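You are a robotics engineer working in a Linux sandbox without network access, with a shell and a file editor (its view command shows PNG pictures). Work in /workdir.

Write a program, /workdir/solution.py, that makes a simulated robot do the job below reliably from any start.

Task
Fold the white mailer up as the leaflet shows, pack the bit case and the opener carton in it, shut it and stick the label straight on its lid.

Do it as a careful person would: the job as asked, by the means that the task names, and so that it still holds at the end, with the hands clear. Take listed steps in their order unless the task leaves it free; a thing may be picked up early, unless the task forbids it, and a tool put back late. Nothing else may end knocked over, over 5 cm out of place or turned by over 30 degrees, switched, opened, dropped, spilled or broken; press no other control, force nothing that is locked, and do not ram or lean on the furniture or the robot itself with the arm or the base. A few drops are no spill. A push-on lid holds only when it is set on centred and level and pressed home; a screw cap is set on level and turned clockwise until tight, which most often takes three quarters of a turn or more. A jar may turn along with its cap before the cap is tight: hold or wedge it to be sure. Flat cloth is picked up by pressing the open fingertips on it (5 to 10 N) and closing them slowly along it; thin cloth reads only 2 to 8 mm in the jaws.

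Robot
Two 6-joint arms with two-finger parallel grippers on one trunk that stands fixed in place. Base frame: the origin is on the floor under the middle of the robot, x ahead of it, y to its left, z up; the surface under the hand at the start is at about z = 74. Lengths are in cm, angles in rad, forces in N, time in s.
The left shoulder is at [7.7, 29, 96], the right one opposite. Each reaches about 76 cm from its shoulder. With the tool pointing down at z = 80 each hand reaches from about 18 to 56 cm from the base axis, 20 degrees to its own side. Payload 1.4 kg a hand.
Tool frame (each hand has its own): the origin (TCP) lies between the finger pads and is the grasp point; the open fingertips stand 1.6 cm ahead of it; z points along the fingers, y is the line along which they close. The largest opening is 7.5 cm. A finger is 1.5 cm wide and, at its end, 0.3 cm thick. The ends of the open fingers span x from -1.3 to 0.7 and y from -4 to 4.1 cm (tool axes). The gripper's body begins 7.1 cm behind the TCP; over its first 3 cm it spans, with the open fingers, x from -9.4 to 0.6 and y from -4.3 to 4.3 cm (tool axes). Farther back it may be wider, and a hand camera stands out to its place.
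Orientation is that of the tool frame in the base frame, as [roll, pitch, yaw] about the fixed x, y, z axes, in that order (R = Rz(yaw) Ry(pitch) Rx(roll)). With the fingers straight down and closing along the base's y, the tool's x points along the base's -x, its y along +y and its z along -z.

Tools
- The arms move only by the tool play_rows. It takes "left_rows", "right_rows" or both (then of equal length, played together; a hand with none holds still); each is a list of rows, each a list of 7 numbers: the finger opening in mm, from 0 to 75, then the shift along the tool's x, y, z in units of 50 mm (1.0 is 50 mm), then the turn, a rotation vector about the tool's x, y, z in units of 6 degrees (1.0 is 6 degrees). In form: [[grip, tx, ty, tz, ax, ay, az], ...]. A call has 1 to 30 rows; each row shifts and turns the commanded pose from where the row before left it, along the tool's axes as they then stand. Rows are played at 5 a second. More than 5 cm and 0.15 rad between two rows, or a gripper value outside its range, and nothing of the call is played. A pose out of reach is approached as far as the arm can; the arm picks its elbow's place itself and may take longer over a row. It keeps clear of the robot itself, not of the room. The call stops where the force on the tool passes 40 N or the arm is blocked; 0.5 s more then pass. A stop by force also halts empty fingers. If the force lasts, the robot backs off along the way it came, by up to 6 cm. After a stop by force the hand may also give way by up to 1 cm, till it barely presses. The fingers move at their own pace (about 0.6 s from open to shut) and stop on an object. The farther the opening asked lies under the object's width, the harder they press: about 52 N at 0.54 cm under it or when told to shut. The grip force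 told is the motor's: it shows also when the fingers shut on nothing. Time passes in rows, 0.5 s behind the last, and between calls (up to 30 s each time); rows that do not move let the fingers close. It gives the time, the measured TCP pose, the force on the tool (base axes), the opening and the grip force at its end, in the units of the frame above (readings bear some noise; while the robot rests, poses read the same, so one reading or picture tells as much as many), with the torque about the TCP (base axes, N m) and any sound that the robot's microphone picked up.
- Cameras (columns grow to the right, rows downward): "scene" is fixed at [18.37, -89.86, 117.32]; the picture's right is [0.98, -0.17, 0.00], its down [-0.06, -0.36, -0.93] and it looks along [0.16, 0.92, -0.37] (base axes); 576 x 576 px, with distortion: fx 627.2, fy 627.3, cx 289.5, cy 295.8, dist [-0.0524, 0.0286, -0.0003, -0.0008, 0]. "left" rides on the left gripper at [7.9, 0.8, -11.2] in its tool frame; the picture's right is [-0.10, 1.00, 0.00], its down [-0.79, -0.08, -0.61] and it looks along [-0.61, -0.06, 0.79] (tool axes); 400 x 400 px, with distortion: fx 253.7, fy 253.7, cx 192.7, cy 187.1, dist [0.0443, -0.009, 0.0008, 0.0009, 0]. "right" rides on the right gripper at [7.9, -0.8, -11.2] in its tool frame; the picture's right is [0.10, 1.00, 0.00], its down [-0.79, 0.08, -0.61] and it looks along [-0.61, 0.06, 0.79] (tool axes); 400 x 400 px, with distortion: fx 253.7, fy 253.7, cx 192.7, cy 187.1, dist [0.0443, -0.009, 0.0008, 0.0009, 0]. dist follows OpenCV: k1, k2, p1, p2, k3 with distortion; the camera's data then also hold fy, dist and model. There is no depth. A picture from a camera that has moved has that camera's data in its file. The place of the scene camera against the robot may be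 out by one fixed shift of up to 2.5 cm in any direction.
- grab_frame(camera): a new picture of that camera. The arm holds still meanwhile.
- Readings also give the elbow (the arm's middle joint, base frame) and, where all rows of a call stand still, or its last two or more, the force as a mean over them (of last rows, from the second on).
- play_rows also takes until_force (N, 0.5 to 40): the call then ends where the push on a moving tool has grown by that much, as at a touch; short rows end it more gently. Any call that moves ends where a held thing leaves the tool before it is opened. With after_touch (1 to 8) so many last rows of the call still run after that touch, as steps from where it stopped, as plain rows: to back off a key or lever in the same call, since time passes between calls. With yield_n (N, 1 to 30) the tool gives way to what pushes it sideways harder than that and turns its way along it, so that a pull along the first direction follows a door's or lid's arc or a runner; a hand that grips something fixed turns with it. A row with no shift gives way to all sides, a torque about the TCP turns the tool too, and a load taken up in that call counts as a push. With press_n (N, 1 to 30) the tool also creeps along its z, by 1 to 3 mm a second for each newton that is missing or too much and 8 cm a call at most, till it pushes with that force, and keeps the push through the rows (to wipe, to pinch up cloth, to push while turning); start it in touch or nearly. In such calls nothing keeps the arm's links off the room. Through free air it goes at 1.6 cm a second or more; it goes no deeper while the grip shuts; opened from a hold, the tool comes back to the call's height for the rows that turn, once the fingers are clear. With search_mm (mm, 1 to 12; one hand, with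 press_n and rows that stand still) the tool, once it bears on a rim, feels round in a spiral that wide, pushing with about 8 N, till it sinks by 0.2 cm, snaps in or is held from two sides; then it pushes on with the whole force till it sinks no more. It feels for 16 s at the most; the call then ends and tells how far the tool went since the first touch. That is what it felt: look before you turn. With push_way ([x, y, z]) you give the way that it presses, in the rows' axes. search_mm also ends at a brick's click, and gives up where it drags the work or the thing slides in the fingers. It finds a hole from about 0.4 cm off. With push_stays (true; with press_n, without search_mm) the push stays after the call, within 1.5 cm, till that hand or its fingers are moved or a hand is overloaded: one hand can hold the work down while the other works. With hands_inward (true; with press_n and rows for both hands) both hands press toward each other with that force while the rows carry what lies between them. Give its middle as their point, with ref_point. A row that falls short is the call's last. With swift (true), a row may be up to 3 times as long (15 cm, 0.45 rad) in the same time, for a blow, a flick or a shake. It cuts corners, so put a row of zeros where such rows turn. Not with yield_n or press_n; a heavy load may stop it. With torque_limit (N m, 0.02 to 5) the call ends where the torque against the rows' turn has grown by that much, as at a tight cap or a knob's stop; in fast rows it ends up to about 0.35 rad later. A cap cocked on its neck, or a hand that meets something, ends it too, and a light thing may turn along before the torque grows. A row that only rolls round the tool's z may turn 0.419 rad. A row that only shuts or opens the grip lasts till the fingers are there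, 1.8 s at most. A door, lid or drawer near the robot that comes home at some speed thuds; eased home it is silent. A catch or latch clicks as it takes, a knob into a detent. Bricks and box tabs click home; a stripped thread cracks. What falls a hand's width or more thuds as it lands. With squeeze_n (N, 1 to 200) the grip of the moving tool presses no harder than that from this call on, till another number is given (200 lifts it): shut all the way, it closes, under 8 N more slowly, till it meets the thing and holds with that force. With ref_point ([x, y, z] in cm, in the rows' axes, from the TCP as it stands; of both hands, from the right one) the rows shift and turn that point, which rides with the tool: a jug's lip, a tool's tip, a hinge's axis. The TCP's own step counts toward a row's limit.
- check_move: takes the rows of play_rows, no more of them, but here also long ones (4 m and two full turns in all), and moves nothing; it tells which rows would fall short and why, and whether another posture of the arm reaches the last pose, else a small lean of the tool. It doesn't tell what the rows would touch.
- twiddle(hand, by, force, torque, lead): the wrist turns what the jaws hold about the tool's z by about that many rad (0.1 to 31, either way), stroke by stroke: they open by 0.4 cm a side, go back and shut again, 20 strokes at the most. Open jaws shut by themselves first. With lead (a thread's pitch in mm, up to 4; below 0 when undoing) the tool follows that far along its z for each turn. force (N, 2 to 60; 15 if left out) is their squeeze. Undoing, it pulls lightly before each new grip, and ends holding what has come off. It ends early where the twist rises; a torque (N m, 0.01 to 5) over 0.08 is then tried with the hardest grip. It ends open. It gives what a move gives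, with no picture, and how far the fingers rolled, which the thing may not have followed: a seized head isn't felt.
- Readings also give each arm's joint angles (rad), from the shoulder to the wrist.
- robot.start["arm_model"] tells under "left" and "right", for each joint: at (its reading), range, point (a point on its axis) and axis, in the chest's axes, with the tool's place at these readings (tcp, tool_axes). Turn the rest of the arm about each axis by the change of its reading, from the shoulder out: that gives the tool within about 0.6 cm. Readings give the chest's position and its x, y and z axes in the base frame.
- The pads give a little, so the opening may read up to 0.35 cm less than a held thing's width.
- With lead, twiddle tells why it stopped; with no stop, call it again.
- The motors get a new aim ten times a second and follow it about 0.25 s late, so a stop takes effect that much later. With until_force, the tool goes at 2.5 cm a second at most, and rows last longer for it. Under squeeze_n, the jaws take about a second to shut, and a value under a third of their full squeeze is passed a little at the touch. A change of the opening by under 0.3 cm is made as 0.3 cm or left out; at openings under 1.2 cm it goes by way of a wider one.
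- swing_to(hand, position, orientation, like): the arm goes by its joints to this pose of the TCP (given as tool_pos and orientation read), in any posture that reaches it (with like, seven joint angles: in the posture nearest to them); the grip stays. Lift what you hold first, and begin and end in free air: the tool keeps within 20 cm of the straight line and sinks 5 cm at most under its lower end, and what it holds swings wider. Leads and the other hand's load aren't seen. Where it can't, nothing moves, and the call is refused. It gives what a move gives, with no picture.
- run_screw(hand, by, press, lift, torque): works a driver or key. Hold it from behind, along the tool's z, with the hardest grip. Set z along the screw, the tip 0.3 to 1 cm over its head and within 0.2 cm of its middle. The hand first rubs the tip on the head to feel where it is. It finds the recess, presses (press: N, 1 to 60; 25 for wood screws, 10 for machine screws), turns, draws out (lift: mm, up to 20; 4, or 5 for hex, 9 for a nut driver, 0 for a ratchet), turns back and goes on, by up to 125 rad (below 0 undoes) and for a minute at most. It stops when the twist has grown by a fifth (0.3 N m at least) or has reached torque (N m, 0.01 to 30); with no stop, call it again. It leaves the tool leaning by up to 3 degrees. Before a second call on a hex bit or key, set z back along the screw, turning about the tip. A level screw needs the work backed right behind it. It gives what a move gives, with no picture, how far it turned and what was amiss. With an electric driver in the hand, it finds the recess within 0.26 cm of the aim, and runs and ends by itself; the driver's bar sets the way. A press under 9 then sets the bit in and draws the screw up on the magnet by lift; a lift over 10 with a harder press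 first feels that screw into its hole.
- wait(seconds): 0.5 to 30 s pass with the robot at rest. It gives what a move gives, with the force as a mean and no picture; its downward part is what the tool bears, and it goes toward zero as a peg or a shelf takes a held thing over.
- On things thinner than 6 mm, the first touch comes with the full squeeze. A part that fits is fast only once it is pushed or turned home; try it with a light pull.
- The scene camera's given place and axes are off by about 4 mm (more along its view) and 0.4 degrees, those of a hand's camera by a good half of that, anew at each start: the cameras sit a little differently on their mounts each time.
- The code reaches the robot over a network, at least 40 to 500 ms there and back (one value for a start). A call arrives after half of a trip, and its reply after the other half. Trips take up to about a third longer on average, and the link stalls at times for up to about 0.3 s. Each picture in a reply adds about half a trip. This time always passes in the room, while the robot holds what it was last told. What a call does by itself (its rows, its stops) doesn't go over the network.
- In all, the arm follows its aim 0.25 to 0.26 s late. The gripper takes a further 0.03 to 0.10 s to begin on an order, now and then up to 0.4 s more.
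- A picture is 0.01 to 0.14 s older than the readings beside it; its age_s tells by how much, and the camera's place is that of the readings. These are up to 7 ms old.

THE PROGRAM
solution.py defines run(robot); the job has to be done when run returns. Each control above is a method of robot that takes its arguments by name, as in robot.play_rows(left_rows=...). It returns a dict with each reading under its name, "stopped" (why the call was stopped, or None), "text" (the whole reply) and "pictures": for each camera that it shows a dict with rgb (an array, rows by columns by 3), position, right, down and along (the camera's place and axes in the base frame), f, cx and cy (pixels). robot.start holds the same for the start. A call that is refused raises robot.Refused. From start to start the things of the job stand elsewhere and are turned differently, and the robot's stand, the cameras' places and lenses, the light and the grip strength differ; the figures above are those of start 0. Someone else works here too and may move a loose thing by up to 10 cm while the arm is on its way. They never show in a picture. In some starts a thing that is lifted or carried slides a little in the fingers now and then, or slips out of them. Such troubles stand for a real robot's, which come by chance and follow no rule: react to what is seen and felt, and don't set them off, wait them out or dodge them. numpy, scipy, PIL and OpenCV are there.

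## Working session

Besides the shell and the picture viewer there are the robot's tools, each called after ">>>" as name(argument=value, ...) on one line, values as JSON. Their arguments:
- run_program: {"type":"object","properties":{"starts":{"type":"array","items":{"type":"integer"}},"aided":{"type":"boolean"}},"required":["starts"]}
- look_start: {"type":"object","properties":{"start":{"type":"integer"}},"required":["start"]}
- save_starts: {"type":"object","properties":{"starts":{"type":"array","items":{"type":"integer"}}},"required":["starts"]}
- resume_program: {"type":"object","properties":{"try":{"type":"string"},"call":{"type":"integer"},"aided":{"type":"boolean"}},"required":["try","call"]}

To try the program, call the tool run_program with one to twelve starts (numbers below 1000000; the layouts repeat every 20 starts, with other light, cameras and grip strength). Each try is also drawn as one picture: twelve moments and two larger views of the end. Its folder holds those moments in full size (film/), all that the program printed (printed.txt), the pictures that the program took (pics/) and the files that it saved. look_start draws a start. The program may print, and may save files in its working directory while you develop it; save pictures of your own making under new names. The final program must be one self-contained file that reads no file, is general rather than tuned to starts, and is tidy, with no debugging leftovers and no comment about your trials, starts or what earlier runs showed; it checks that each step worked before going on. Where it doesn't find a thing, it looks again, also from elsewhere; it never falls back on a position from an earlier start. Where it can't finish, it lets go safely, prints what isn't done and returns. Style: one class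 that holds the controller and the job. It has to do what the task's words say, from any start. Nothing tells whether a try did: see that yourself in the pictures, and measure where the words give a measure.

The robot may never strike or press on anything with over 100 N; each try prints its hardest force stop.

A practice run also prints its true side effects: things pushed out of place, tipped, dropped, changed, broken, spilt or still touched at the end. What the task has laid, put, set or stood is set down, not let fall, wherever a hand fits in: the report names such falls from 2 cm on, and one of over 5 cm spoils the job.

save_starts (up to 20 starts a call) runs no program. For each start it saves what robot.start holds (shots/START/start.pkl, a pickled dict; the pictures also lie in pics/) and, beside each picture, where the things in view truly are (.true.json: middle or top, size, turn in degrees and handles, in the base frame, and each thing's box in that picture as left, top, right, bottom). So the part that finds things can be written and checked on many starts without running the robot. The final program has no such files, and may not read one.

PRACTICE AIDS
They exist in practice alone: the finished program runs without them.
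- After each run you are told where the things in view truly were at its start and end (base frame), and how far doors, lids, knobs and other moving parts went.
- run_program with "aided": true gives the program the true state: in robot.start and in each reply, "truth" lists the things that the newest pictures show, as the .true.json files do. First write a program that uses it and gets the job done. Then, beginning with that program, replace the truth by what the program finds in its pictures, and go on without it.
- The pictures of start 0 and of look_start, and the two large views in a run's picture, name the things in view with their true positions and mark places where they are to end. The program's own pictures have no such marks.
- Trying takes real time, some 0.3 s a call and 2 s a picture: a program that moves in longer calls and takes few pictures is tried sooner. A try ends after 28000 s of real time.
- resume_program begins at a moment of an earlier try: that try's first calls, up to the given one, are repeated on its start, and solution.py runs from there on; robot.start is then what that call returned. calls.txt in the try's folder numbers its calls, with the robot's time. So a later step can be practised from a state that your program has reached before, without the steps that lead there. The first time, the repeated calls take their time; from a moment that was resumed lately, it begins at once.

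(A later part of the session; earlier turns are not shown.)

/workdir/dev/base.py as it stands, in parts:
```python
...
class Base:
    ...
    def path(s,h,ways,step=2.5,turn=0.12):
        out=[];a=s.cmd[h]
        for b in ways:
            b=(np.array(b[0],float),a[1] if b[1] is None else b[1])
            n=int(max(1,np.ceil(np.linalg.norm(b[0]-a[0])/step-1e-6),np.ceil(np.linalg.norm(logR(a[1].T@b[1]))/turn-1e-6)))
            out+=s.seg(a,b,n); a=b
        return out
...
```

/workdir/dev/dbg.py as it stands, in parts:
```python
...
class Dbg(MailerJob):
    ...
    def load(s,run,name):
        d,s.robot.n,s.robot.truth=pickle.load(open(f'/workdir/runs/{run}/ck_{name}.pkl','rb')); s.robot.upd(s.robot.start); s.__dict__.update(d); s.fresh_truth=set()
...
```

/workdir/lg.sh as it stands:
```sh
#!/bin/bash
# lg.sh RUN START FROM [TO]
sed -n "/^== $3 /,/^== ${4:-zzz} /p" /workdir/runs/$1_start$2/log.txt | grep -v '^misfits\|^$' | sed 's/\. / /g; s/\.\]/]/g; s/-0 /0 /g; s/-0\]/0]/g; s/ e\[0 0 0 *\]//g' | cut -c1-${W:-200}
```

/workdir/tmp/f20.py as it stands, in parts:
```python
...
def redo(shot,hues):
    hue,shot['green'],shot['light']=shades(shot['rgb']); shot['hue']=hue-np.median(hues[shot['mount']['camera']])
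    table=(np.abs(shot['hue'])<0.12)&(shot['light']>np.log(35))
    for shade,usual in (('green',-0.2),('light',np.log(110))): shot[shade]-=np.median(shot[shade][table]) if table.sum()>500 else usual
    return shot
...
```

```bash
cd /workdir && W=200 ./lg.sh 124 46 back front | sed -n 26,60p; grep -h "LOOK drag_blank" runs/12[34]_start*/log.txt | cut -c1-110
```

```text
101 [151] raise_lid:1316 L[4.2 6.6 12.4] e[0.5 0.1 -0.1] F[3 -1 9] o0.2 
102 [153] raise_lid:1317 R[-5.6 -13 8 ] e[-0.1 0 -0.1] F[3 2 -1] o4.96 
103 [155] drag_blank:1332 R[-1 -20.8 15.1] e[0 0.2 0.1] F[-2 -1 -3] o7.48 
104 [157] drag_blank:1336 L[3 6 12.6] e[-0.7 -0.5 0 ] F[3 -2 3] o0.2 | back 84 lid 11 Lfe 2 Louter 2 box[-2.6 -0.7 -1 ]t2
105 [159] drag_blank:1339 R[-1 -21.1 15.1] e[0 -0.1 0.1] F[-5 -1 -1] o7.48 | box[1.7 1  2 ]t2
108 LOOK drag_blank:1340 [40.5 4.2 11.3] w0.02 189/279 ERR [0.2 0.2 0.3] 
109 [161] drag_blank:1336 L[4 6.6 12.5] e[0.3 0.1 0 ] F[3 1 5] o0.2 | back 87 box[-0.7  0.4  0.5]
110 [162] drag_blank:1339 R[-1 -21.1 15.1] e[0 -0.1 0.1] F[-2 1 1] o7.48 | box[1.6 1  1.3]
113 LOOK drag_blank:1340 [38.1 3.7 17.6] back79 lid20 w0.08 78/114 ERR [-2.1 -0.3 7.3] back-9 lid+10
114 [165] drag_blank:1336 L[3.8 6.5 12.5] e[0.1 0 0 ] F[-2 2 4] o0.2 | lid 9 box[-0.8  0.3  0.7]
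115 [166] drag_blank:1339 R[-1.1 -21.1 15 ] e[-0.1 -0.1 0 ] F[1 1 2] o7.48 | box[ 2   0.1 -7.2]
118 LOOK drag_blank:1340 [40.7 3 1.8] back89 lid9 w0.05 303/338 ERR [0 -0.1 0 ] 
119 [170] fold_back_wall:1360 L[-3.7 6.6 8.6] e[0 0.1 -0.1] F[1 0 5] o0.2 | back 135 lid 3 Louter 0 box[-0.1  0.2 -0.7]
122 LOOK fold_back_wall:1362 [40.6 3.2 1 ] w0.01 386/453 ERR [0 0.1 -0.1] 
123 [174] fold_back_wall:1365 R[4.4 -2.5 6.7] e[-0.1 0 0 ] F[-7 -3 0] o0.0 | box[ 0  -0.1  0.1]
124 [176] fold_back_wall:1366 R[1.4 -2.5 3.5] e[-0.3 0 -0.3] F[0 -3 11] o0.0 | back 139 lid -2 Lbe -5 Rbe -5
125 [178] fold_back_wall:1367 L[-4.4 6.3 7.7] e[0.4 -0.2 0.7] F[-12 7 10] o0.2 R[0.3 -2.7 2 ] e[-0.5 -0.2 -0.6] F[7 -2 30] o0.0 | back 146 lid -9 Lbe -19 Rbe -19
126 [181] fold_back_wall:1369 | back 152 lid -16 Lbe -39 Rbe -39
127 [183] fold_back_wall:1370 L[-2.4 6.4 8.6] e[-0.3 -0.1 -0.2] F[-3 -3 0] o0.2 | back 157 lid -51 Lbe -59 Rbe -59 box[-0.3  0   0.1]
128 [187] fold_back_wall:1371 | back 160 lid -55 Lbe -70 Rbe -70 box[-0.6  0.1  0.6]
129 [189] fold_back_wall:1372 L[-4.6 6.5 7.3] e[-0.6 0 -0.6] F[1 -3 1] o0.2 | back 162 lid -38 Lbe -76 Rbe -76
130 [191] fold_back_wall:1373 L[-2.7 6.6 9.3] e[-0.8 0.1 -0.6] F[-4 0 3] o0.2 R[0.8 -2.7 3.1] e[-0.9 -0.2 -0.7] F[-5 -2 0] o0.0 | back 147 lid -34 Lbe -41 Rbe -41 box[-0.5  0.1 -0.3]
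131 [193] fold_back_wall:1375 R[1.9 -13.7 14 ] e[-0.1 0.3 0 ] F[5 2 0] o0.0 
132 [196] fold_back_wall:1376 L[6.5 6.5 12.2] e[-0.1 0 -0.1] F[-8 0 1] o0.2 | back 99 lid -28 box[ 0   0.1 -1 ]
133 [197] fold_back_wall:1377 L[6.7 6.6 12.3] e[0.1 0.1 0 ] F[2 1 0] o5.0 | back 93 Lwing 12
134 [199] fold_back_wall:1379 R[-0.9 -21 14.9] e[0.1 0 -0.1] F[4 2 1] o7.48 
137 LOOK fold_back_wall:1380 [40.6 3.3 0.2] back92 lid-27 Lwing13 w0.01 338/379 ERR [0 -0.1 0.1] 
== front call 137
193 LOOK drag_blank:1325 [39. 4.3 11.7] back74 lid22 w0.02 319/383 ERR [0.1 -0.1 0.2] 
198 LOOK drag_blank:1325 [39.6 3.5 9.8] back77 w0.02 337/386 ERR [-0. -0.1 0.1] 
203 LOOK drag_blank:1325 [39.8 2.9 8.9] w0.03 336/388 ERR [-0. -0. 0.3] 
130 LOOK drag_blank:1325 [38.9 4.3 11.8] back71 lid23 w0.03 319/389 ERR [0.1 0.3 0.6] 
135 LOOK drag_blank:1325 [39.4 3.3 9.3] w0.01 358/402 ERR [0. 0.1 0.3] 
109 LOOK drag_blank:1325 [39.2 4.3 11.8] back76 lid18 w0.02 327/397 ERR [0.1 0.1 -0.1] 
114 LOOK drag_blank:1325 [39.6 3.4 9.5] back79 w0.03 350/401 ERR [0.1 -0. 0.2] 
119 LOOK drag_blank:1325 [39.6 2.9 8.7] back82 w0.02 355/398 ERR [-0. 0. 0.] 
109 LOOK drag_blank:1325 [38.6 4.4 11.4] back71 lid23 w0.02 251/363 ERR [0. 0.1 0.1] 
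114 LOOK drag_blank:1325 [39.4 3.4 9.8] w0.02 324/393 ERR [0. -0.1 -0. ] 
131 LOOK drag_blank:1325 [39.1 4.4 12.1] back76 lid19 w0.02 240/332 ERR [0.1 0.3 -0. ] 
136 LOOK drag_blank:1325 [39.6 3.3 9.4] w0.02 288/341 ERR [0. -0. -0.2] 
141 LOOK drag_blank:1325 [39.7 2.8 8.8] back81 w0.02 309/341 ERR [0.1 -0.1 -0.1] 
139 LOOK drag_blank:1325 [39. 4.4 11.8] back75 lid20 w0.02 242/340 ERR [0.1 0.1 -0.1] 
144 LOOK drag_blank:1325 [39.5 3.3 9.5] w0.02 335/383 ERR [0.1 -0.2 0.2] 
149 LOOK drag_blank:1325 [39.6 2.9 8.9] w0.03 339/387 ERR [-0. -0.1 -0.1] 
149 LOOK drag_blank:1325 [39.4 4.4 11.7] back75 lid20 w0.01 311/361 ERR [0.1 0.1 -0. ] 
154 LOOK drag_blank:1325 [39.7 3.4 9.5] back78 w0.02 332/371 ERR [0.1 -0. 0. ] 
159 LOOK drag_blank:1325 [39.7 2.8 8.8] back81 w0.02 333/367 ERR [0.1 -0. 0.1] 
130 LOOK drag_blank:1325 [39.1 4.6 11.9] back76 lid19 w0.02 314/386 ERR [0.1 0.3 0.3] 
135 LOOK drag_blank:1325 [39.6 3.2 9.5] back79 w0.02 350/395 ERR [0.1 -0.1 0.5] 
140 LOOK drag_blank:1325 [39.7 2.8 8.8] back82 w0.03 349/397 ERR [0.1 -0.1 0.1] 
108 LOOK drag_blank:1340 [38.9 4.6 12.1] back73 lid22 w0.02 278/379 ERR [-0.1 0.2 0.1] 
113 LOOK drag_blank:1340 [39.5 3.4 9.4] back75 w0.02 334/397 ERR [-0. -0.1 0.4] 
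118 LOOK drag_blank:1340 [39.6 3. 8.9] w0.02 345/391 ERR [-0.1 -0.1 0.2] 
116 LOOK drag_blank:1340 [39.5 3.9 11.5] back81 lid15 Lwing3 w0.03 313/389 ERR [0.2 0. 0.4] 
121 LOOK drag_blank:1340 [39.4 3.9 10.2] w0.02 346/390 ERR [0.2 -0.1 0.2] 
153 LOOK drag_blank:1340 [39.1 4.5 12.2] back75 lid20 w0.02 310/365 ERR [0.2 -0.1 -0.1] 
158 LOOK drag_blank:1340 [39.9 3.4 9.2] back81 lid16 w0.02 341/371 ERR [0.1 -0.1 -0.2] 
163 LOOK drag_blank:1340 [39.8 2.9 9.1] back83 w0.04 339/375 ERR [0. -0. -0.3] 
167 LOOK drag_blank:1340 [38.9 4.4 11.6] back74 lid20 w0.02 286/355 ERR [0.1 -0. 0.4] 
172 LOOK drag_blank:1340 [39.3 3.5 10. ] w0.02 331/383 ERR [0.1 -0.2 -0.1] 
123 LOOK drag_blank:1340 [40.3 4.4 11.1] w0.03 229/339 ERR [0. 0.3 0.7] 
128 LOOK drag_blank:1340 [40.2 3.8 9.8] back87 w0.02 358/402 ERR [0. 0. 0.6] 
133 LOOK drag_blank:1340 [39.6 2.7 8.8] back93 lid7 w0.02 340/391 ERR [0.1 0.1 0. ] 
141 LOOK drag_blank:1340 [39.1 4.3 11.9] back76 lid20 w0.02 335/404 ERR [0.2 -0. 0.1] 
146 LOOK drag_blank:1340 [39.2 3.6 10. ] w0.02 335/400 ERR [0.1 -0.1 0. ] 
155 LOOK drag_blank:1340 [40.6 4.9 11.7] w0.02 329/391 ERR [0.1 0.3 0.2] 
160 LOOK drag_blank:1340 [40.6 3.4 9.7] back91 lid8 w0.02 369/406 ERR [0. 0.1 0. ] 
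165 LOOK drag_blank:1340 [39.6 2.8 9. ] back96 lid5 w0.02 371/416 ERR [0. 0.1 0.1] 
132 LOOK drag_blank:1340 [38.7 4.4 11.8] back73 lid22 w0.01 294/370 ERR [0.1 0.1 0.2] 
137 LOOK drag_blank:1340 [39.2 3.3 9.7] w0.01 317/366 ERR [0.1 -0.1 0.3] 
108 LOOK drag_blank:1340 [39.2 4. 11.4] back76 lid19 Lwing3 w0.02 290/372 ERR [0.3 -0.1 0.4] 
108 LOOK drag_blank:1340 [40.5 4.2 11.3] w0.02 189/279 ERR [0.2 0.2 0.3] 
113 LOOK drag_blank:1340 [38.1 3.7 17.6] back79 lid20 w0.08 78/114 ERR [-2.1 -0.3 7.3] back-9 lid+10
118 LOOK drag_blank:1340 [40.7 3. 1.8] back89 lid9 w0.05 303/338 ERR [-0. -0.1 -0. ] 
139 LOOK drag_blank:1340 [39.6 4.3 11.7] back80 lid15 w0.02 269/352 ERR [0.1 0.4 0.3] 
144 LOOK drag_blank:1340 [39.5 3.5 10.3] w0.04 345/393 ERR [0.1 -0.1 0.3] 
149 LOOK drag_blank:1340 [39.8 2.8 8.9] back85 w0.03 351/385 ERR [0.1 -0.1 0.1] 
108 LOOK drag_blank:1340 [40. 4.5 11.2] w0.02 283/383 ERR [-0.1 0.4 0.5] 
113 LOOK drag_blank:1340 [40.2 3.6 9.8] back88 w0.01 352/415 ERR [-0.1 0.1 0.6] 
118 LOOK drag_blank:1340 [40. 2.9 8.8] back93 lid6 w0.03 350/410 ERR [0. 0.1 -0. ] 
```

```bash
cd /workdir && cat src/2_vision.py
```

```text
# ---------------------------------------------------------------- pictures
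# A shot is a picture's dict with the camera's place ('eye', 'axes') and maps of 'hue', 'green' and 'light',
# all three measured from the table's wood.

VIEW_CENTRE = vec(40, 0, 0)
ORANGE = -0.27


def project(shot, points):
    local = (points - shot['eye']) @ shot['axes']
    depth = np.maximum(local[..., 2], 1e-3)
    x, y = np.clip(local[..., 0] / depth, -2, 2), np.clip(local[..., 1] / depth, -2, 2)
    k1, k2, p1, p2, k3 = shot['dist']
    r2 = x * x + y * y
    radial = 1 + r2 * (k1 + r2 * (k2 + r2 * k3))
    return np.stack([shot['f'] * (x * radial + 2 * p1 * x * y + p2 * (r2 + 2 * x * x)) + shot['cx'],
                     shot['fy'] * (y * radial + 2 * p2 * x * y + p1 * (r2 + 2 * y * y)) + shot['cy']], -1)


def top_view(shot, image, xs, ys, height):
    """The image laid on a level plane; rows follow xs and columns ys. Unseen places are 0."""
    points = np.stack([*np.meshgrid(xs, ys, indexing='ij'), np.full((len(xs), len(ys)), TABLE + height)], -1)
    pixels = project(shot, points).astype(np.float32)
    return cv2.remap(image.astype(np.float32), pixels[..., 0], pixels[..., 1], cv2.INTER_LINEAR)


def sample(image, pixels):
    return map_coordinates(image, [pixels[..., 1], pixels[..., 0]], order=1, cval=np.nan)


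def shades(rgb):
    """Blueness, greenness and brightness, all logarithmic. Card is bluer than the table's wood."""
    smooth = cv2.GaussianBlur(rgb.astype(np.float32), (0, 0), 0.7) + 2
    return np.log(smooth[..., 2] / smooth[..., 0]), np.log(smooth[..., 1] / smooth[..., 0]), np.log(smooth.mean(2))


def wood_hue(shot, hue):
    """The hue of the table top, or None if too little of the table is in view."""
    xs, ys = np.arange(25, 60, 0.5), np.arange(-45, 45, 0.5)
    lit = top_view(shot, shot['light'], xs, ys, 0) > np.log(45)
    hues = top_view(shot, hue, xs, ys, 0)[lit]
    if len(hues) < 1000:
        return None
    return float(np.median(hues[hues < np.percentile(hues, 10) + 0.2]))


def card_votes(shot):
    """+1 where the picture shows card, -1 where it shows wood."""
    wood = (np.abs(shot['hue']) < 0.2) & (shot['light'] > -0.9)
    return ((shot['hue'] > 0.28) & (shot['light'] > -0.15)).astype(np.float32) - wood


def match_blank(shots, guess, span, turn):
    """The frame near the guess in which the flat blank best covers the card seen, and the cm² that agree."""
    cell, half = 0.4, 32
    offsets = np.arange(-half - span, half + span, cell)
    votes = sum(top_view(shot, card_votes(shot), guess[0] + offsets, guess[1] + offsets, CARD) for shot in shots)
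    best = (-np.inf, None)
    for yaw in guess[2] + np.arange(-turn, turn + 1, 2.0):
        blank = np.zeros((round(2 * half / cell),) * 2, np.uint8)
        for *_, outline in PANELS.values():
            corners = (outline @ rot_z(yaw)[:2, :2].T + half) / cell
            cv2.fillPoly(blank, [np.round(corners[:, ::-1] * 8).astype(np.int32)], 1, shift=3)
        template = 2 * blank.astype(np.float32) - cv2.dilate(blank, np.ones((11, 11), np.uint8))
        scores = cv2.matchTemplate(np.clip(votes, -1, 1), template, cv2.TM_CCORR) * cell ** 2
        row, column = np.unravel_index(scores.argmax(), scores.shape)
        if scores[row, column] > best[0]:
            best = scores[row, column], vec(guess[0] + row * cell - span, guess[1] + column * cell - span, yaw)
    return best[1], best[0]


def seen_from(shot, point, axes):
    """The shot as it would be if the plane through the point, with these axes, were the table at VIEW_CENTRE."""
    return dict(shot, eye=(shot['eye'] - point) @ axes + VIEW_CENTRE + TABLE * EZ, axes=axes.T @ shot['axes'])


def disc(size):
    return cv2.getStructuringElement(cv2.MORPH_ELLIPSE, (size, size))


def patches(shot, mask, height, trim, bridge):
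    """Frame, length and width of each patch that the mask makes on a level plane.

    Spurs under `trim` mm are cut off, and pieces less than `bridge` mm apart count as one.
    """
    xs, ys = np.arange(16, 72, 0.1), np.arange(-62, 62, 0.1)
    image = (top_view(shot, mask, xs, ys, height) > 0.5).astype(np.uint8)
    image = cv2.morphologyEx(image, cv2.MORPH_CLOSE, disc(9))
    cv2.fillPoly(image, cv2.findContours(image, cv2.RETR_EXTERNAL, cv2.CHAIN_APPROX_SIMPLE)[0], 1)
    image = cv2.morphologyEx(image, cv2.MORPH_OPEN, disc(trim))
    groups = cv2.connectedComponents(cv2.dilate(image, np.ones((bridge, bridge), np.uint8)))[1] * image
    found = []
    for group in np.flatnonzero(np.bincount(groups.ravel())[1:] > 500) + 1:
        (column, row), (wide, high), angle = cv2.minAreaRect(cv2.findNonZero((groups == group).astype(np.uint8)))
        frame = vec(xs[0] + row / 10, ys[0] + column / 10, wrap(90 * (wide > high) - angle, 180))
        found.append((frame, vec(max(wide, high), min(wide, high)) / 10 + 0.1))
    return found


def block(shot, frame, outline, level, thickness):
    """Frame, length and width of the block that shows this outline on its middle plane.

    The outline is made by the top edges that face away from the camera and the bottom edges that face it.
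    """
    eye = to_frame(frame, shot['eye'])
    edges = np.outer((1, -1), outline / 2) - eye[:2]
    edges *= (eye[2] - level - thickness * (edges * [[1], [-1]] > 0)) / (eye[2] - level - thickness / 2)
    return vec(*to_base(frame, (*eye[:2] + edges.mean(0), 0))[:2], frame[2]), edges[0] - edges[1]


def past_glare(shot, frame, seen, length, height):
    """Frame, length and width of a block with the end put back that glare has washed out, if any."""
    missing = length - seen[0]
    beyond = list(itertools.product(seen[0] / 2 + missing * vec(0.2, 0.5, 0.8), (-1, 0, 1), [height]))
    ends = to_base(frame, [beyond, np.multiply(beyond, (-1, 1, 1))])
    light = np.median(sample(shot['light'], project(shot, ends)), axis=1)
    if 0.7 < missing < 6 and light.min() > -0.9 and light.max() > max(0.2, light.min() + 0.2):
        middle = to_base(frame, np.sign(light[0] - light[1]) * missing / 2 * EX)
        return vec(*middle[:2], frame[2]), vec(length - 0.15 * missing, seen[1])
    return frame, seen


def spot(shot, name, level=0):
    """The frame in which the shot shows the thing, and by how much its size there is off; None if unseen."""
    size = SIZES[name]
    if name == 'label':
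        paper = (shot['hue'] > 0.2) & (shot['light'] > 0)
        feeder = (shot['hue'] > 0.35) & (np.abs(shot['light'] + 0.75) < 0.6)
        found = [patch for patch in patches(shot, paper, level, 31 if level else 9, 1) if not level
                 or top_view(shot, feeder, *(patch[0][:2, None] + np.arange(-7, 8)), level).mean() > 0.15]
    else:
        mask = (shot['green'] > 0.3 if name == 'bit case' else shot['green'] < ORANGE) & (shot['light'] > -1.8)
        found = [past_glare(shot, *block(shot, *patch, level, size[2]), size[0], level + size[2])
                 for patch in patches(shot, mask, level + size[2] / 2, 3, 45)]
    return min(((frame, np.abs(seen - size[:2]).max()) for frame, seen in found),
               key=lambda choice: choice[1], default=None)


def carton_offset(shots, box):
    """How far left of the middle the opener carton lies in the box; 0 unless the shots show both its ends."""
    size, ys = SIZES['opener carton'], np.arange(-8.5, 8.5, 0.1)
    top = np.broadcast_arrays(np.arange(-4, 4, 0.1)[:, None], ys, LEVELS['opener carton'] + size[2])
    points = to_base(box, np.stack(top, -1))
    seen = ys[np.any([(sample(shot['green'], project(shot, points)) < ORANGE).sum(0) > 8 for shot in shots], 0)]
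    return (seen[0] + seen[-1]) / 2 if len(seen) and seen[-1] - seen[0] > size[0] - 1.2 else 0


# ---------------------------------------------------------------- fitting the mailer's edges to pictures
# A state gives the box frame ('x', 'y', 'yaw') and the angle of each panel that is folded.

def borders(outline):
    """Start, direction, length and outward normal of each side of a clockwise outline."""
    sides = np.roll(outline, -1, 0) - outline
    lengths = np.linalg.norm(sides, axis=1)
    directions = sides / lengths[:, None]
    return outline, directions, lengths, directions[:, ::-1] * (-1, 1)


def inside(outline, points):
    starts, _, _, normals = borders(outline)
    return (points @ normals.T <= (starts * normals).sum(1)).all(1)


def rim_samples():
    """Points along the panels' borders in the flat blank: place, outward normal, panel, cut edge or crease."""
    rows = []
    for index, (*_, outline) in enumerate(PANELS.values()):
        for start, direction, length, normal in zip(*borders(outline)):
            count = int(length / 0.55) if length > 1 else 0
            rows += [(*(start + direction * length * (i + 0.5) / count), *normal, index) for i in range(count)]
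    rows = np.array([row for row in rows if row[0] > -11.5 or abs(row[1]) > 1.4])
    beyond = rows[:, :2] + 0.1 * rows[:, 2:4]
    cut = ~np.any([inside(outline, beyond) for *_, outline in PANELS.values()], axis=0)
    return (np.c_[rows[:, :2], np.full(len(rows), CARD / 2)], np.c_[rows[:, 2:4], np.zeros(len(rows))],
            rows[:, 4].astype(int), cut)


RIM_POINTS, RIM_NORMALS, RIM_PANEL, RIM_CUT = rim_samples()


def frame_of(state):
    return vec(state['x'], state['y'], state['yaw'])


def placed_panels(state):
    """Turns and shifts from the flat blank to the base frame, in the order of PANELS."""
    turn, poses = rot_z(state['yaw']), panel_poses(state).values()
    return np.array([turn @ pose[0] for pose in poses]), to_base(frame_of(state), [pose[1] for pose in poses])


def first_card(placed, eye, points):
    """How far along the line from the eye to each point the first panel is met (1 at the point)."""
    nearest = np.full(len(points), np.inf)
    for (*_, outline), turn, shift in zip(PANELS.values(), *placed):
        start, rays = (eye - shift) @ turn, (points - eye) @ turn
        part = (CARD / 2 - start[2]) / np.where(np.abs(rays[:, 2]) < 1e-9, 1e-9, rays[:, 2])
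        met = (part > 0) & inside(outline, start[:2] + part[:, None] * rays[:, :2])
        nearest = np.where(met, np.minimum(nearest, part), nearest)
    return nearest


def visible_rim(state, shot):
    """The rim samples where the shot should show card ending: points, outward normals and panels."""
    placed = turns, shifts = placed_panels(state)
    turn = turns[RIM_PANEL]
    middles = np.einsum('nij,nj->ni', turn, RIM_POINTS) + shifts[RIM_PANEL]
    normals = np.einsum('nij,nj->ni', turn, RIM_NORMALS)
    sights = shot['eye'] - middles
    distances = np.linalg.norm(sights, axis=1)
    sights /= distances[:, None]
    facing = (turn[:, :, 2] * sights).sum(1)
    points = middles + turn[:, :, 2] * np.sign(facing)[:, None] * CARD / 2
    across = normals - sights * (normals * sights).sum(1)[:, None]
    across /= np.linalg.norm(across, axis=1)[:, None]
    unhidden = first_card(placed, shot['eye'], points - 0.1 * across) > 1 - 0.15 / distances
    outermost = np.isinf(first_card(placed, shot['eye'], points + 0.4 * across))
    edge_shows = RIM_CUT & ((normals * sights).sum(1) * CARD * shot['f'] / distances > 0.8)
    keep = unhidden & (outermost | edge_shows) & (np.abs(facing) > 0.12)
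    return points[keep], normals[keep], np.cross(turn[:, :, 2], normals)[keep], RIM_PANEL[keep]


def image_normals(shot, points, normals, tangents):
    """Pixels of the points, and the unit vectors that lead straight out over the edge in the picture."""
    pixels = project(shot, points)
    along = project(shot, points + 0.05 * tangents) - pixels
    out = along[:, ::-1] * (1, -1) / np.maximum(np.linalg.norm(along, axis=1), 1e-9)[:, None]
    return pixels, out * np.sign(((project(shot, points + 0.05 * normals) - pixels) * out).sum(1))[:, None]


def find_edges(shot, pixels, out, reach):
    """How far out from each pixel card ends, within reach; NaN where no such edge is seen."""
    offsets = np.arange(-reach - 2, reach + 2.1, 0.25)
    along = out[:, ::-1] * (1, -1)
    lines = pixels[:, None, None] + offsets[:, None, None] * out[:, None, None] \
        + vec(-1, 0, 1)[:, None] * along[:, None, None]
    hue, light = sample(shot['hue'], lines).mean(2), sample(shot['light'], lines).mean(2)
    drop = hue[:, 4:-12] - hue[:, 12:-4] + 0.5 * np.abs(light[:, 4:-12] - light[:, 12:-4])
    card = (hue[:, :-16] > 0.15) & (light[:, :-16] > -0.7)
    ends = (hue[:, :-16] - np.minimum(hue[:, 12:-4], hue[:, 16:]) > 0.1) & (light[:, 16:] > -1.2)
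    peaks = (drop >= np.roll(drop, 1, 1)) & (drop > np.roll(drop, -1, 1)) & (drop > 0.1)
    peaks[:, [0, -1]] = False
    merit = np.where(card & ends & peaks, np.minimum(drop, 0.3) * (1 - 0.5 * np.abs(offsets[8:-8]) / reach), 0)
    return np.where(merit.max(1) > 0, offsets[8:-8][merit.argmax(1)], np.nan)


def levers(state, names, points, panels):
    """How each point moves per unit of each named value of the state."""
    turns, shifts = placed_panels(state)
    order = list(PANELS)
    moves = []
    for name in names:
        if name in ('x', 'y'):
            moves.append(np.tile(EX if name == 'x' else EY, (len(points), 1)))
        elif name == 'yaw':
            moves.append(np.radians(np.cross(EZ, points - to_base(frame_of(state), ORIGIN))))
        else:
            index, (_, point, direction, _) = order.index(name), PANELS[name]
            carried = np.isin(panels, [order.index(panel) for panel in borne_by(name)])
            crease = turns[index] @ point + shifts[index]
            moves.append(np.radians(np.cross(turns[index] @ direction, points - crease)) * carried[:, None])
    return np.reshape(moves, (len(names), len(points), 3))


def borne_by(name):
    return [name] + [panel for child in PANELS if PANELS[child][0] == name for panel in borne_by(child)]


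def fit_edges(shots, state, prior, spreads, camera_spread, reaches):
    """Adjust the values named in spreads, and the shots' cameras, till the mailer's rim lies on the edges seen.

    Returns the state, its covariance (the named values, then shift and turn of each camera)
    and, for each sample that found an edge, how many pixels it is left off by.
    """
    state, names = dict(state), list(spreads)
    sigma = np.r_[[spreads[name] for name in names], np.tile(np.repeat(camera_spread, 3), len(shots))]
    moved = np.r_[[state[name] - prior[name] for name in names], np.zeros(6 * len(shots))]
    for reach in reaches:
        slopes, misses = [], []
        for number, shot in enumerate(shots):
            points, normals, tangents, panels = visible_rim(state, shot)
            pixels, out = image_normals(shot, points, normals, tangents)
            miss = find_edges(shot, pixels, out, reach)
            found = np.isfinite(miss)
            points, pixels, out = points[found], pixels[found], out[found]
            gradient = np.stack([((project(shot, points + 0.01 * axis) - pixels) * out).sum(1) / 0.01
                                 for axis in np.eye(3)], 1)
            block, first = np.zeros((len(points), len(sigma))), len(names) + 6 * number
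            block[:, :len(names)] = (levers(state, names, points, panels[found]) * gradient).sum(2).T
            block[:, first:first + 6] = np.c_[-gradient, np.cross(gradient, points - shot['eye'])]
            slopes.append(block)
            misses.append(miss[found])
        slopes, misses, step = np.vstack(slopes), np.concatenate(misses), np.zeros(len(sigma))
        for _ in range(5):
            weights = 1 / (1 + ((misses - slopes @ step) / max(0.6, reach / 4)) ** 2)
            normal = slopes.T @ (slopes * weights[:, None]) + np.diag(sigma ** -2)
            step = np.linalg.solve(normal, slopes.T @ (weights * misses) - moved / sigma ** 2)
        moved += step
        for name, change in zip(names, step):
            state[name] += change
        for shot, change in zip(shots, step[len(names):].reshape(-1, 6)):
            shot['eye'], shot['axes'] = shot['eye'] + change[:3], rotation(change[3:]) @ shot['axes']
    return state, np.linalg.inv(normal), misses - slopes @ step


def flat_state(frame):
    return dict(dict.fromkeys(PANELS, 0.0), x=frame[0], y=frame[1], yaw=frame[2])


def mailer_corners(state):
    turns, shifts = placed_panels(state)
    return [outline @ turn[:, :2].T + shift for (*_, outline), turn, shift in zip(PANELS.values(), turns, shifts)]


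def table_votes(shot):
    """A small picture that is +1 where card hides the table and -1 where wood is seen."""
    rows, columns = np.indices(shot['hue'].shape)
    rays = np.stack([columns - shot['cx'], rows - shot['cy'], np.full(rows.shape, shot['f'])], -1) @ shot['axes'].T
    ground = shot['eye'] + rays * (TABLE - shot['eye'][2]) / np.minimum(rays[..., 2:], -1e-3)
    card = (np.abs(ground[..., :2] - (39, 0)) < (18, 50)).all(2) & (shot['hue'] > 0.15) & (shot['light'] > -0.7)
    wood = (np.abs(shot['hue'] + 0.06) < 0.16) & (shot['light'] > -1)
    return cv2.resize(card.astype(np.float32) - wood, None, fx=0.25, fy=0.25, interpolation=cv2.INTER_AREA)


def match_outline(shots, prior, spreads, doubts):
    """The state in which the mailer covers most card and least wood, and how much of what it covers is wood."""
    corners = np.vstack(mailer_corners(prior))
    views = [(shot, table_votes(shot)) for shot in shots if ((corners - shot['eye']) @ shot['axes'][:, 2]).min() > 5]
    cuts = np.cumsum([len(outline) for *_, outline in PANELS.values()])[:-1]

    def covered(state):
        points, found = np.vstack(mailer_corners(state)), []
        for shot, votes in views:
            mask = np.zeros(votes.shape, np.uint8)
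            for outline in np.split((4 * project(shot, points) - 6).astype(np.int32), cuts):
                cv2.fillConvexPoly(mask, outline, 1, shift=4)
            found.append(votes[mask > 0])
        return np.concatenate(found)

    def merit(state):
        return covered(state).sum() - 8 * sum(np.log1p(((state[name] - prior[name]) / spread) ** 2)
                                              for name, spread in spreads.items())

    def best_of(state, choices):
        others = [dict(state, **dict(zip(choices, values))) for values in itertools.product(*choices.values())]
        return max([state] + others, key=merit)

    shifts = np.arange(-9, 10, 3)
    best = best_of(prior, {'x': prior['x'] + shifts, 'y': prior['y'] + shifts, 'yaw': prior['yaw'] + vec(-15, 0, 15)})
    for scale in (2, 1, 1, 0.5, 0.5, 0.25, 0.25):
        if scale >= 1:
            best = best_of(best, doubts)
        for name, spread in spreads.items():
            best = best_of(best, {name: best[name] + scale * spread * vec(-2, -1, 1, 2)})
    return best, (covered(best) < 0).mean()


def fit_mailer(shots, prior, doubts):
    """The state that the shots show, or None if they are unclear. Doubts lists far angles that folds may have."""
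    def loose(name):
        side = LEFT if name == 'front' else name.split()[0]
        locked = prior['lid'] > 82 or (prior.get(f'{side} inner', 0) > 90 and 'wing' not in name)
        return name in doubts or (prior[name] and not locked)

    spreads = {'x': 1, 'y': 1, 'yaw': 2.5, **{name: 6 for name in PANELS if loose(name)}}
    rough, wood = match_outline(shots, prior, spreads, doubts)
    prior = {name: rough[name] if name in ('x', 'y', 'yaw') or abs(rough[name] - value) > 15 else value
             for name, value in prior.items()}
    state, _, misses = fit_edges(shots, rough, prior, spreads, (0.15, 0.005), (8, 5, 3, 2))
    return state if wood < 0.2 and (np.abs(misses) < 0.7).sum() > max(40, 0.55 * len(misses)) else None


def locate_camera(shot, guess):
    """The camera's place and axes in the flat blank's frame, and their covariance; None if the fit is poor."""
    frame, _ = match_blank([shot], guess, 12, 12)
    shot = dict(shot, eye=to_frame(frame, shot['eye']) + TABLE * EZ, axes=rot_z(-frame[2]) @ shot['axes'])
    state = flat_state(ORIGIN)
    _, covariance, misses = fit_edges([shot], state, state, {}, (3, 0.15), (12, 8, 5, 3, 2, 2))
    if (np.abs(misses) < 0.7).sum() < max(40, 0.7 * len(misses)):
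        return None
    return shot['eye'] - TABLE * EZ, shot['axes'], covariance


# ---------------------------------------------------------------- calibration

SCENE_SPREAD = np.r_[[1.5] * 3, [0.01] * 3]
POSE_SCATTER = np.diag(np.r_[[0.07] * 3, [0.003] * 3] ** 2)


def camera_pose(mount, errors):
    """Place and axes of a camera, from its mount as read with a picture and the errors of what carries it."""
    if mount['camera'] == 'scene':
        return mount['eye'] + errors[:3], rotation(errors[3:]) @ mount['axes']
    tcp, axes = true_pose(mount['camera'], mount['joints'], mount['torques'], errors)
    return tcp + axes @ (mount['eye'] + errors[6:9]), axes @ rotation(errors[9:12]) @ mount['axes']


def calibrate(sightings, errors, frames):
    """The errors of the arms and cameras, and the blank's frames, that best explain the sightings.

    A sighting is (mount, index of the frame, result of locate_camera). Also returns each one's misfit.
    """
    spreads = {LEFT: ERROR_SPREAD, RIGHT: ERROR_SPREAD, 'scene': SCENE_SPREAD}
    sigma = np.concatenate(list(spreads.values()))
    cuts = np.cumsum([len(spread) for spread in spreads.values()])
    whiteners = [np.linalg.inv(np.linalg.cholesky(seen[2] + POSE_SCATTER)) for *_, seen in sightings]

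    def unpack(x):
        return dict(zip(spreads, np.split(x[:cuts[-1]] * sigma, cuts))), x[cuts[-1]:].reshape(-1, 3)

    def misfits(x):
        errors, frames = unpack(x)
        rows = []
        for (mount, index, seen), whitener in zip(sightings, whiteners):
            eye, axes = camera_pose(mount, errors[mount['camera']])
            turn = rotation_vector(rot_z(-frames[index][2]) @ axes @ seen[1].T)
            rows.append(whitener @ np.r_[to_frame(frames[index], eye) - seen[0], turn])
        return np.array(rows)

    x = np.r_[np.concatenate([errors[camera] for camera in spreads]) / sigma, np.ravel(frames)]
    pull = np.diag(np.r_[np.ones(cuts[-1]), np.full(3 * len(frames), 1e-3)])
    centre = np.r_[np.zeros(cuts[-1]), np.ravel(frames)]
    for _ in range(3):
        start, base = x, misfits(x)
        slopes = np.stack([(misfits(x + 1e-3 * unit) - base) / 1e-3 for unit in np.eye(len(x))], -1)
        weights = np.ones(len(base))
        for _ in range(10):
            weighted = (slopes * weights[:, None, None]).reshape(-1, len(x)).T
            x = start - np.linalg.solve(weighted @ slopes.reshape(-1, len(x)) + pull,
                                        weighted @ base.ravel() + pull @ (start - centre))
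            misfit = np.linalg.norm(base + slopes @ (x - start), axis=1)
            weights = 1 / (1 + (misfit / 5) ** 2) ** 2
    return *unpack(x), misfit
```

```bash
cd /workdir && cat tmp/f20.py | head -30; ls runs/124_start46 | head -30; ls runs/124_start46/pics | sed -n '95,125p' | tr '\n' ' '
```

```text
import sys,pickle,glob
sys.path.insert(0,'/workdir/dev')
from job import *
np.set_printoptions(suppress=True,precision=2,linewidth=220)
def redo(shot,hues):
    hue,shot['green'],shot['light']=shades(shot['rgb']); shot['hue']=hue-np.median(hues[shot['mount']['camera']])
    table=(np.abs(shot['hue'])<0.12)&(shot['light']>np.log(35))
    for shade,usual in (('green',-0.2),('light',np.log(110))): shot[shade]-=np.median(shot[shade][table]) if table.sum()>500 else usual
    return shot
if __name__=='__main__':
    f=sorted(glob.glob('/workdir/runs/123_start20/find_*.pkl'))[1]; d=pickle.load(open(f,'rb')); tiles=[]
    for sh in d['shots'][:4]:
        redo(sh,d['hues']); print(spot(sh,'opener carton'))
        m=np.dstack([(sh['green']<ORANGE)*255,np.clip(-sh['green']*500,0,255),np.zeros_like(sh['green'])]).astype(np.uint8)
        tiles.append(np.vstack([sh['rgb'],m]))
    cv2.imwrite('f20.png',np.hstack(tiles)[...,::-1])
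calls.txt
ck_back.pkl
ck_carton.pkl
ck_case.pkl
ck_clear.pkl
ck_end.pkl
ck_front.pkl
ck_label.pkl
ck_left.pkl
ck_peel.pkl
ck_prepare.pkl
ck_right.pkl
ck_shut.pkl
ck_square.pkl
ck_tuck.pkl
ck_wings.pkl
done_502.pkl
fail_142.pkl
film
film.png
find_023.pkl
find_027.pkl
find_358.pkl
find_380.pkl
find_467.pkl
hold_476.pkl
log.txt
look_088.pkl
look_108.pkl
look_113.pkl
086_left.json 086_left.png 087_right.json 087_right.png 088_scene.json 088_scene.png 101_left.json 101_left.png 102_right.json 102_right.png 103_scene.json 103_scene.png 125_left.json 125_left.png 126_right.json 126_right.png 127_scene.json 127_scene.png 130_left.json 130_left.png 131_right.json 131_right.png 132_scene.json 132_scene.png 135_left.json 135_left.png 136_right.json 136_right.png 137_scene.json 137_scene.png 139_left.json 
```

```bash
cd /workdir && cat > tmp/lookstat.py <<'E'
import re,glob,sys,collections,numpy as np
pat=sys.argv[1] if len(sys.argv)>1 else '12[0134]'
rows=[]
for f in sorted(glob.glob(f'/workdir/runs/{pat}_start*/log.txt')):
    for l in open(f):
        m=re.match(r'(\d+) LOOK (\w+):\d+ \[.*?\](.*?) ERR \[(.*?)\](.*)',l)
        if not m: continue
        e=np.array(m[4].split(),float); q=re.findall(r'w(\d\.\d+) (\d+)/(\d+)',m[3])
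        rows.append((f.split('/')[3],m[1],m[2],e,q,m[5].strip()))
by=collections.defaultdict(list)
for r in rows: by[r[2]].append((int(r[4][-1][1]),int(r[4][-1][1])/int(r[4][-1][2]),float(r[4][-1][0]),len(r[4])))
for k,v in by.items():
    v=np.array(v); print(k,len(v),'inl',np.percentile(v[:,0],[0,5,50]).round(),'frac',np.percentile(v[:,1],[0,5,50]).round(2),'wood',np.percentile(v[:,2],[50,95,100]).round(2),'retries',int((v[:,3]>1).sum()))
print()
for r in rows:
    big=[x for x in re.findall(r'([A-Za-z]+)([+-]\d+)',r[5]) if abs(int(x[1]))>12]
    if np.abs(r[3][:2]).max()>0.6 or abs(r[3][2])>1.8 or int(r[4][-1][1])<100: print(r)
E
python3 tmp/lookstat.py
```

```text
lift_wing 26 inl [406. 432. 468.] frac [0.9  0.9  0.92] wood [0.02 0.02 0.02] retries 0
drag_blank 62 inl [ 78. 240. 332.] frac [0.68 0.69 0.87] wood [0.02 0.04 0.08] retries 0
fold_back_wall 48 inl [254. 314. 375.] frac [0.84 0.85 0.9 ] wood [0.02 0.03 0.03] retries 0
raise_front_wall 23 inl [234. 240. 278.] frac [0.82 0.84 0.88] wood [0.02 0.03 0.03] retries 0
fold_side 134 inl [130. 190. 259.] frac [0.66 0.76 0.86] wood [0.02 0.04 0.05] retries 0
raise_flap 45 inl [ 61.  77. 178.] frac [0.73 0.8  0.88] wood [0.01 0.02 0.02] retries 0
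crease_tuck 45 inl [103. 118. 181.] frac [0.67 0.69 0.76] wood [0.02 0.03 0.04] retries 0
stand_box 80 inl [201. 207. 243.] frac [0.63 0.69 0.75] wood [0.04 0.1  0.12] retries 0
fold_wings 24 inl [120. 131. 175.] frac [0.68 0.7  0.78] wood [0.05 0.1  0.11] retries 0
shut 32 inl [183. 185. 264.] frac [0.67 0.68 0.77] wood [0.08 0.09 0.1 ] retries 0
lay_label 20 inl [102. 112. 181.] frac [0.68 0.72 0.78] wood [0.07 0.08 0.08] retries 0
stick_label 20 inl [200. 223. 269.] frac [0.68 0.71 0.77] wood [0.08 0.09 0.09] retries 0
review 38 inl [ 72.  79. 232.] frac [0.63 0.68 0.77] wood [0.04 0.11 0.13] retries 1
swing_lid 26 inl [191. 197. 250.] frac [0.66 0.67 0.72] wood [0.11 0.13 0.13] retries 0
centre_carton 4 inl [219. 221. 234.] frac [0.62 0.63 0.73] wood [0.09 0.11 0.11] retries 0

('123_start25', '280', 'raise_flap', array([-0.1, -0.4, -0.4]), [('0.01', '69', '94')], 'lid+4')
('123_start26', '102', 'review', array([-10.5,  10.5, -21.1]), [('0.02', '72', '95')], 'back+98')
('123_start26', '114', 'review', array([-11.3,  10.3, -20.7]), [('0.03', '85', '102')], 'back+118')
('123_start26', '125', 'review', array([-10.9,  10.9, -21. ]), [('0.02', '87', '122')], 'back+119')
('123_start26', '136', 'review', array([-11.4,  11.4, -20.7]), [('0.02', '79', '108')], 'back+117')
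('123_start26', '151', 'review', array([-10.7,   7.6, -21.2]), [('0.01', '28', '30'), ('0.03', '77', '123')], 'back+116')
('123_start28', '299', 'raise_flap', array([-0.1, -0.4,  0. ]), [('0.01', '95', '119')], 'Rfe+4')
('124_start33', '304', 'raise_flap', array([ 0.2,  0.7, -0.4]), [('0.01', '73', '84')], 'Rfe+5 Router-5')
('124_start46', '113', 'drag_blank', array([-2.1, -0.3,  7.3]), [('0.08', '78', '114')], 'back-9 lid+10')
('124_start46', '296', 'raise_flap', array([-0.1, -0.8,  0.1]), [('0.01', '98', '128')], 'Louter-5 Rfe+5 Rbe+6')
('124_start47', '296', 'raise_flap', array([-0.2, -0.8,  0.5]), [('0.01', '61', '66')], '')
```

```bash
cd /workdir/tmp && cat > hold.py <<'E'
import sys,pickle,glob
sys.path.insert(0,'/workdir/dev')
from f20 import *
tiles=[]
for run in sys.argv[1:]:
    f=sorted(glob.glob(f'/workdir/runs/{run}/hold_*.pkl'))[-1]; d=pickle.load(open(f,'rb'))
    sh=redo(d['shots'][0],d['hues'])
    m=((sh['hue']>0.2)&(sh['light']>0))
    tiles.append(np.vstack([sh['rgb'],np.dstack([m*255]*3).astype(np.uint8)]))
cv2.imwrite('hold_view.png',np.hstack(tiles)[...,::-1])
E
python3 hold.py 124_start32 124_start37 124_start47 124_start34
```

```text
(no output)
```

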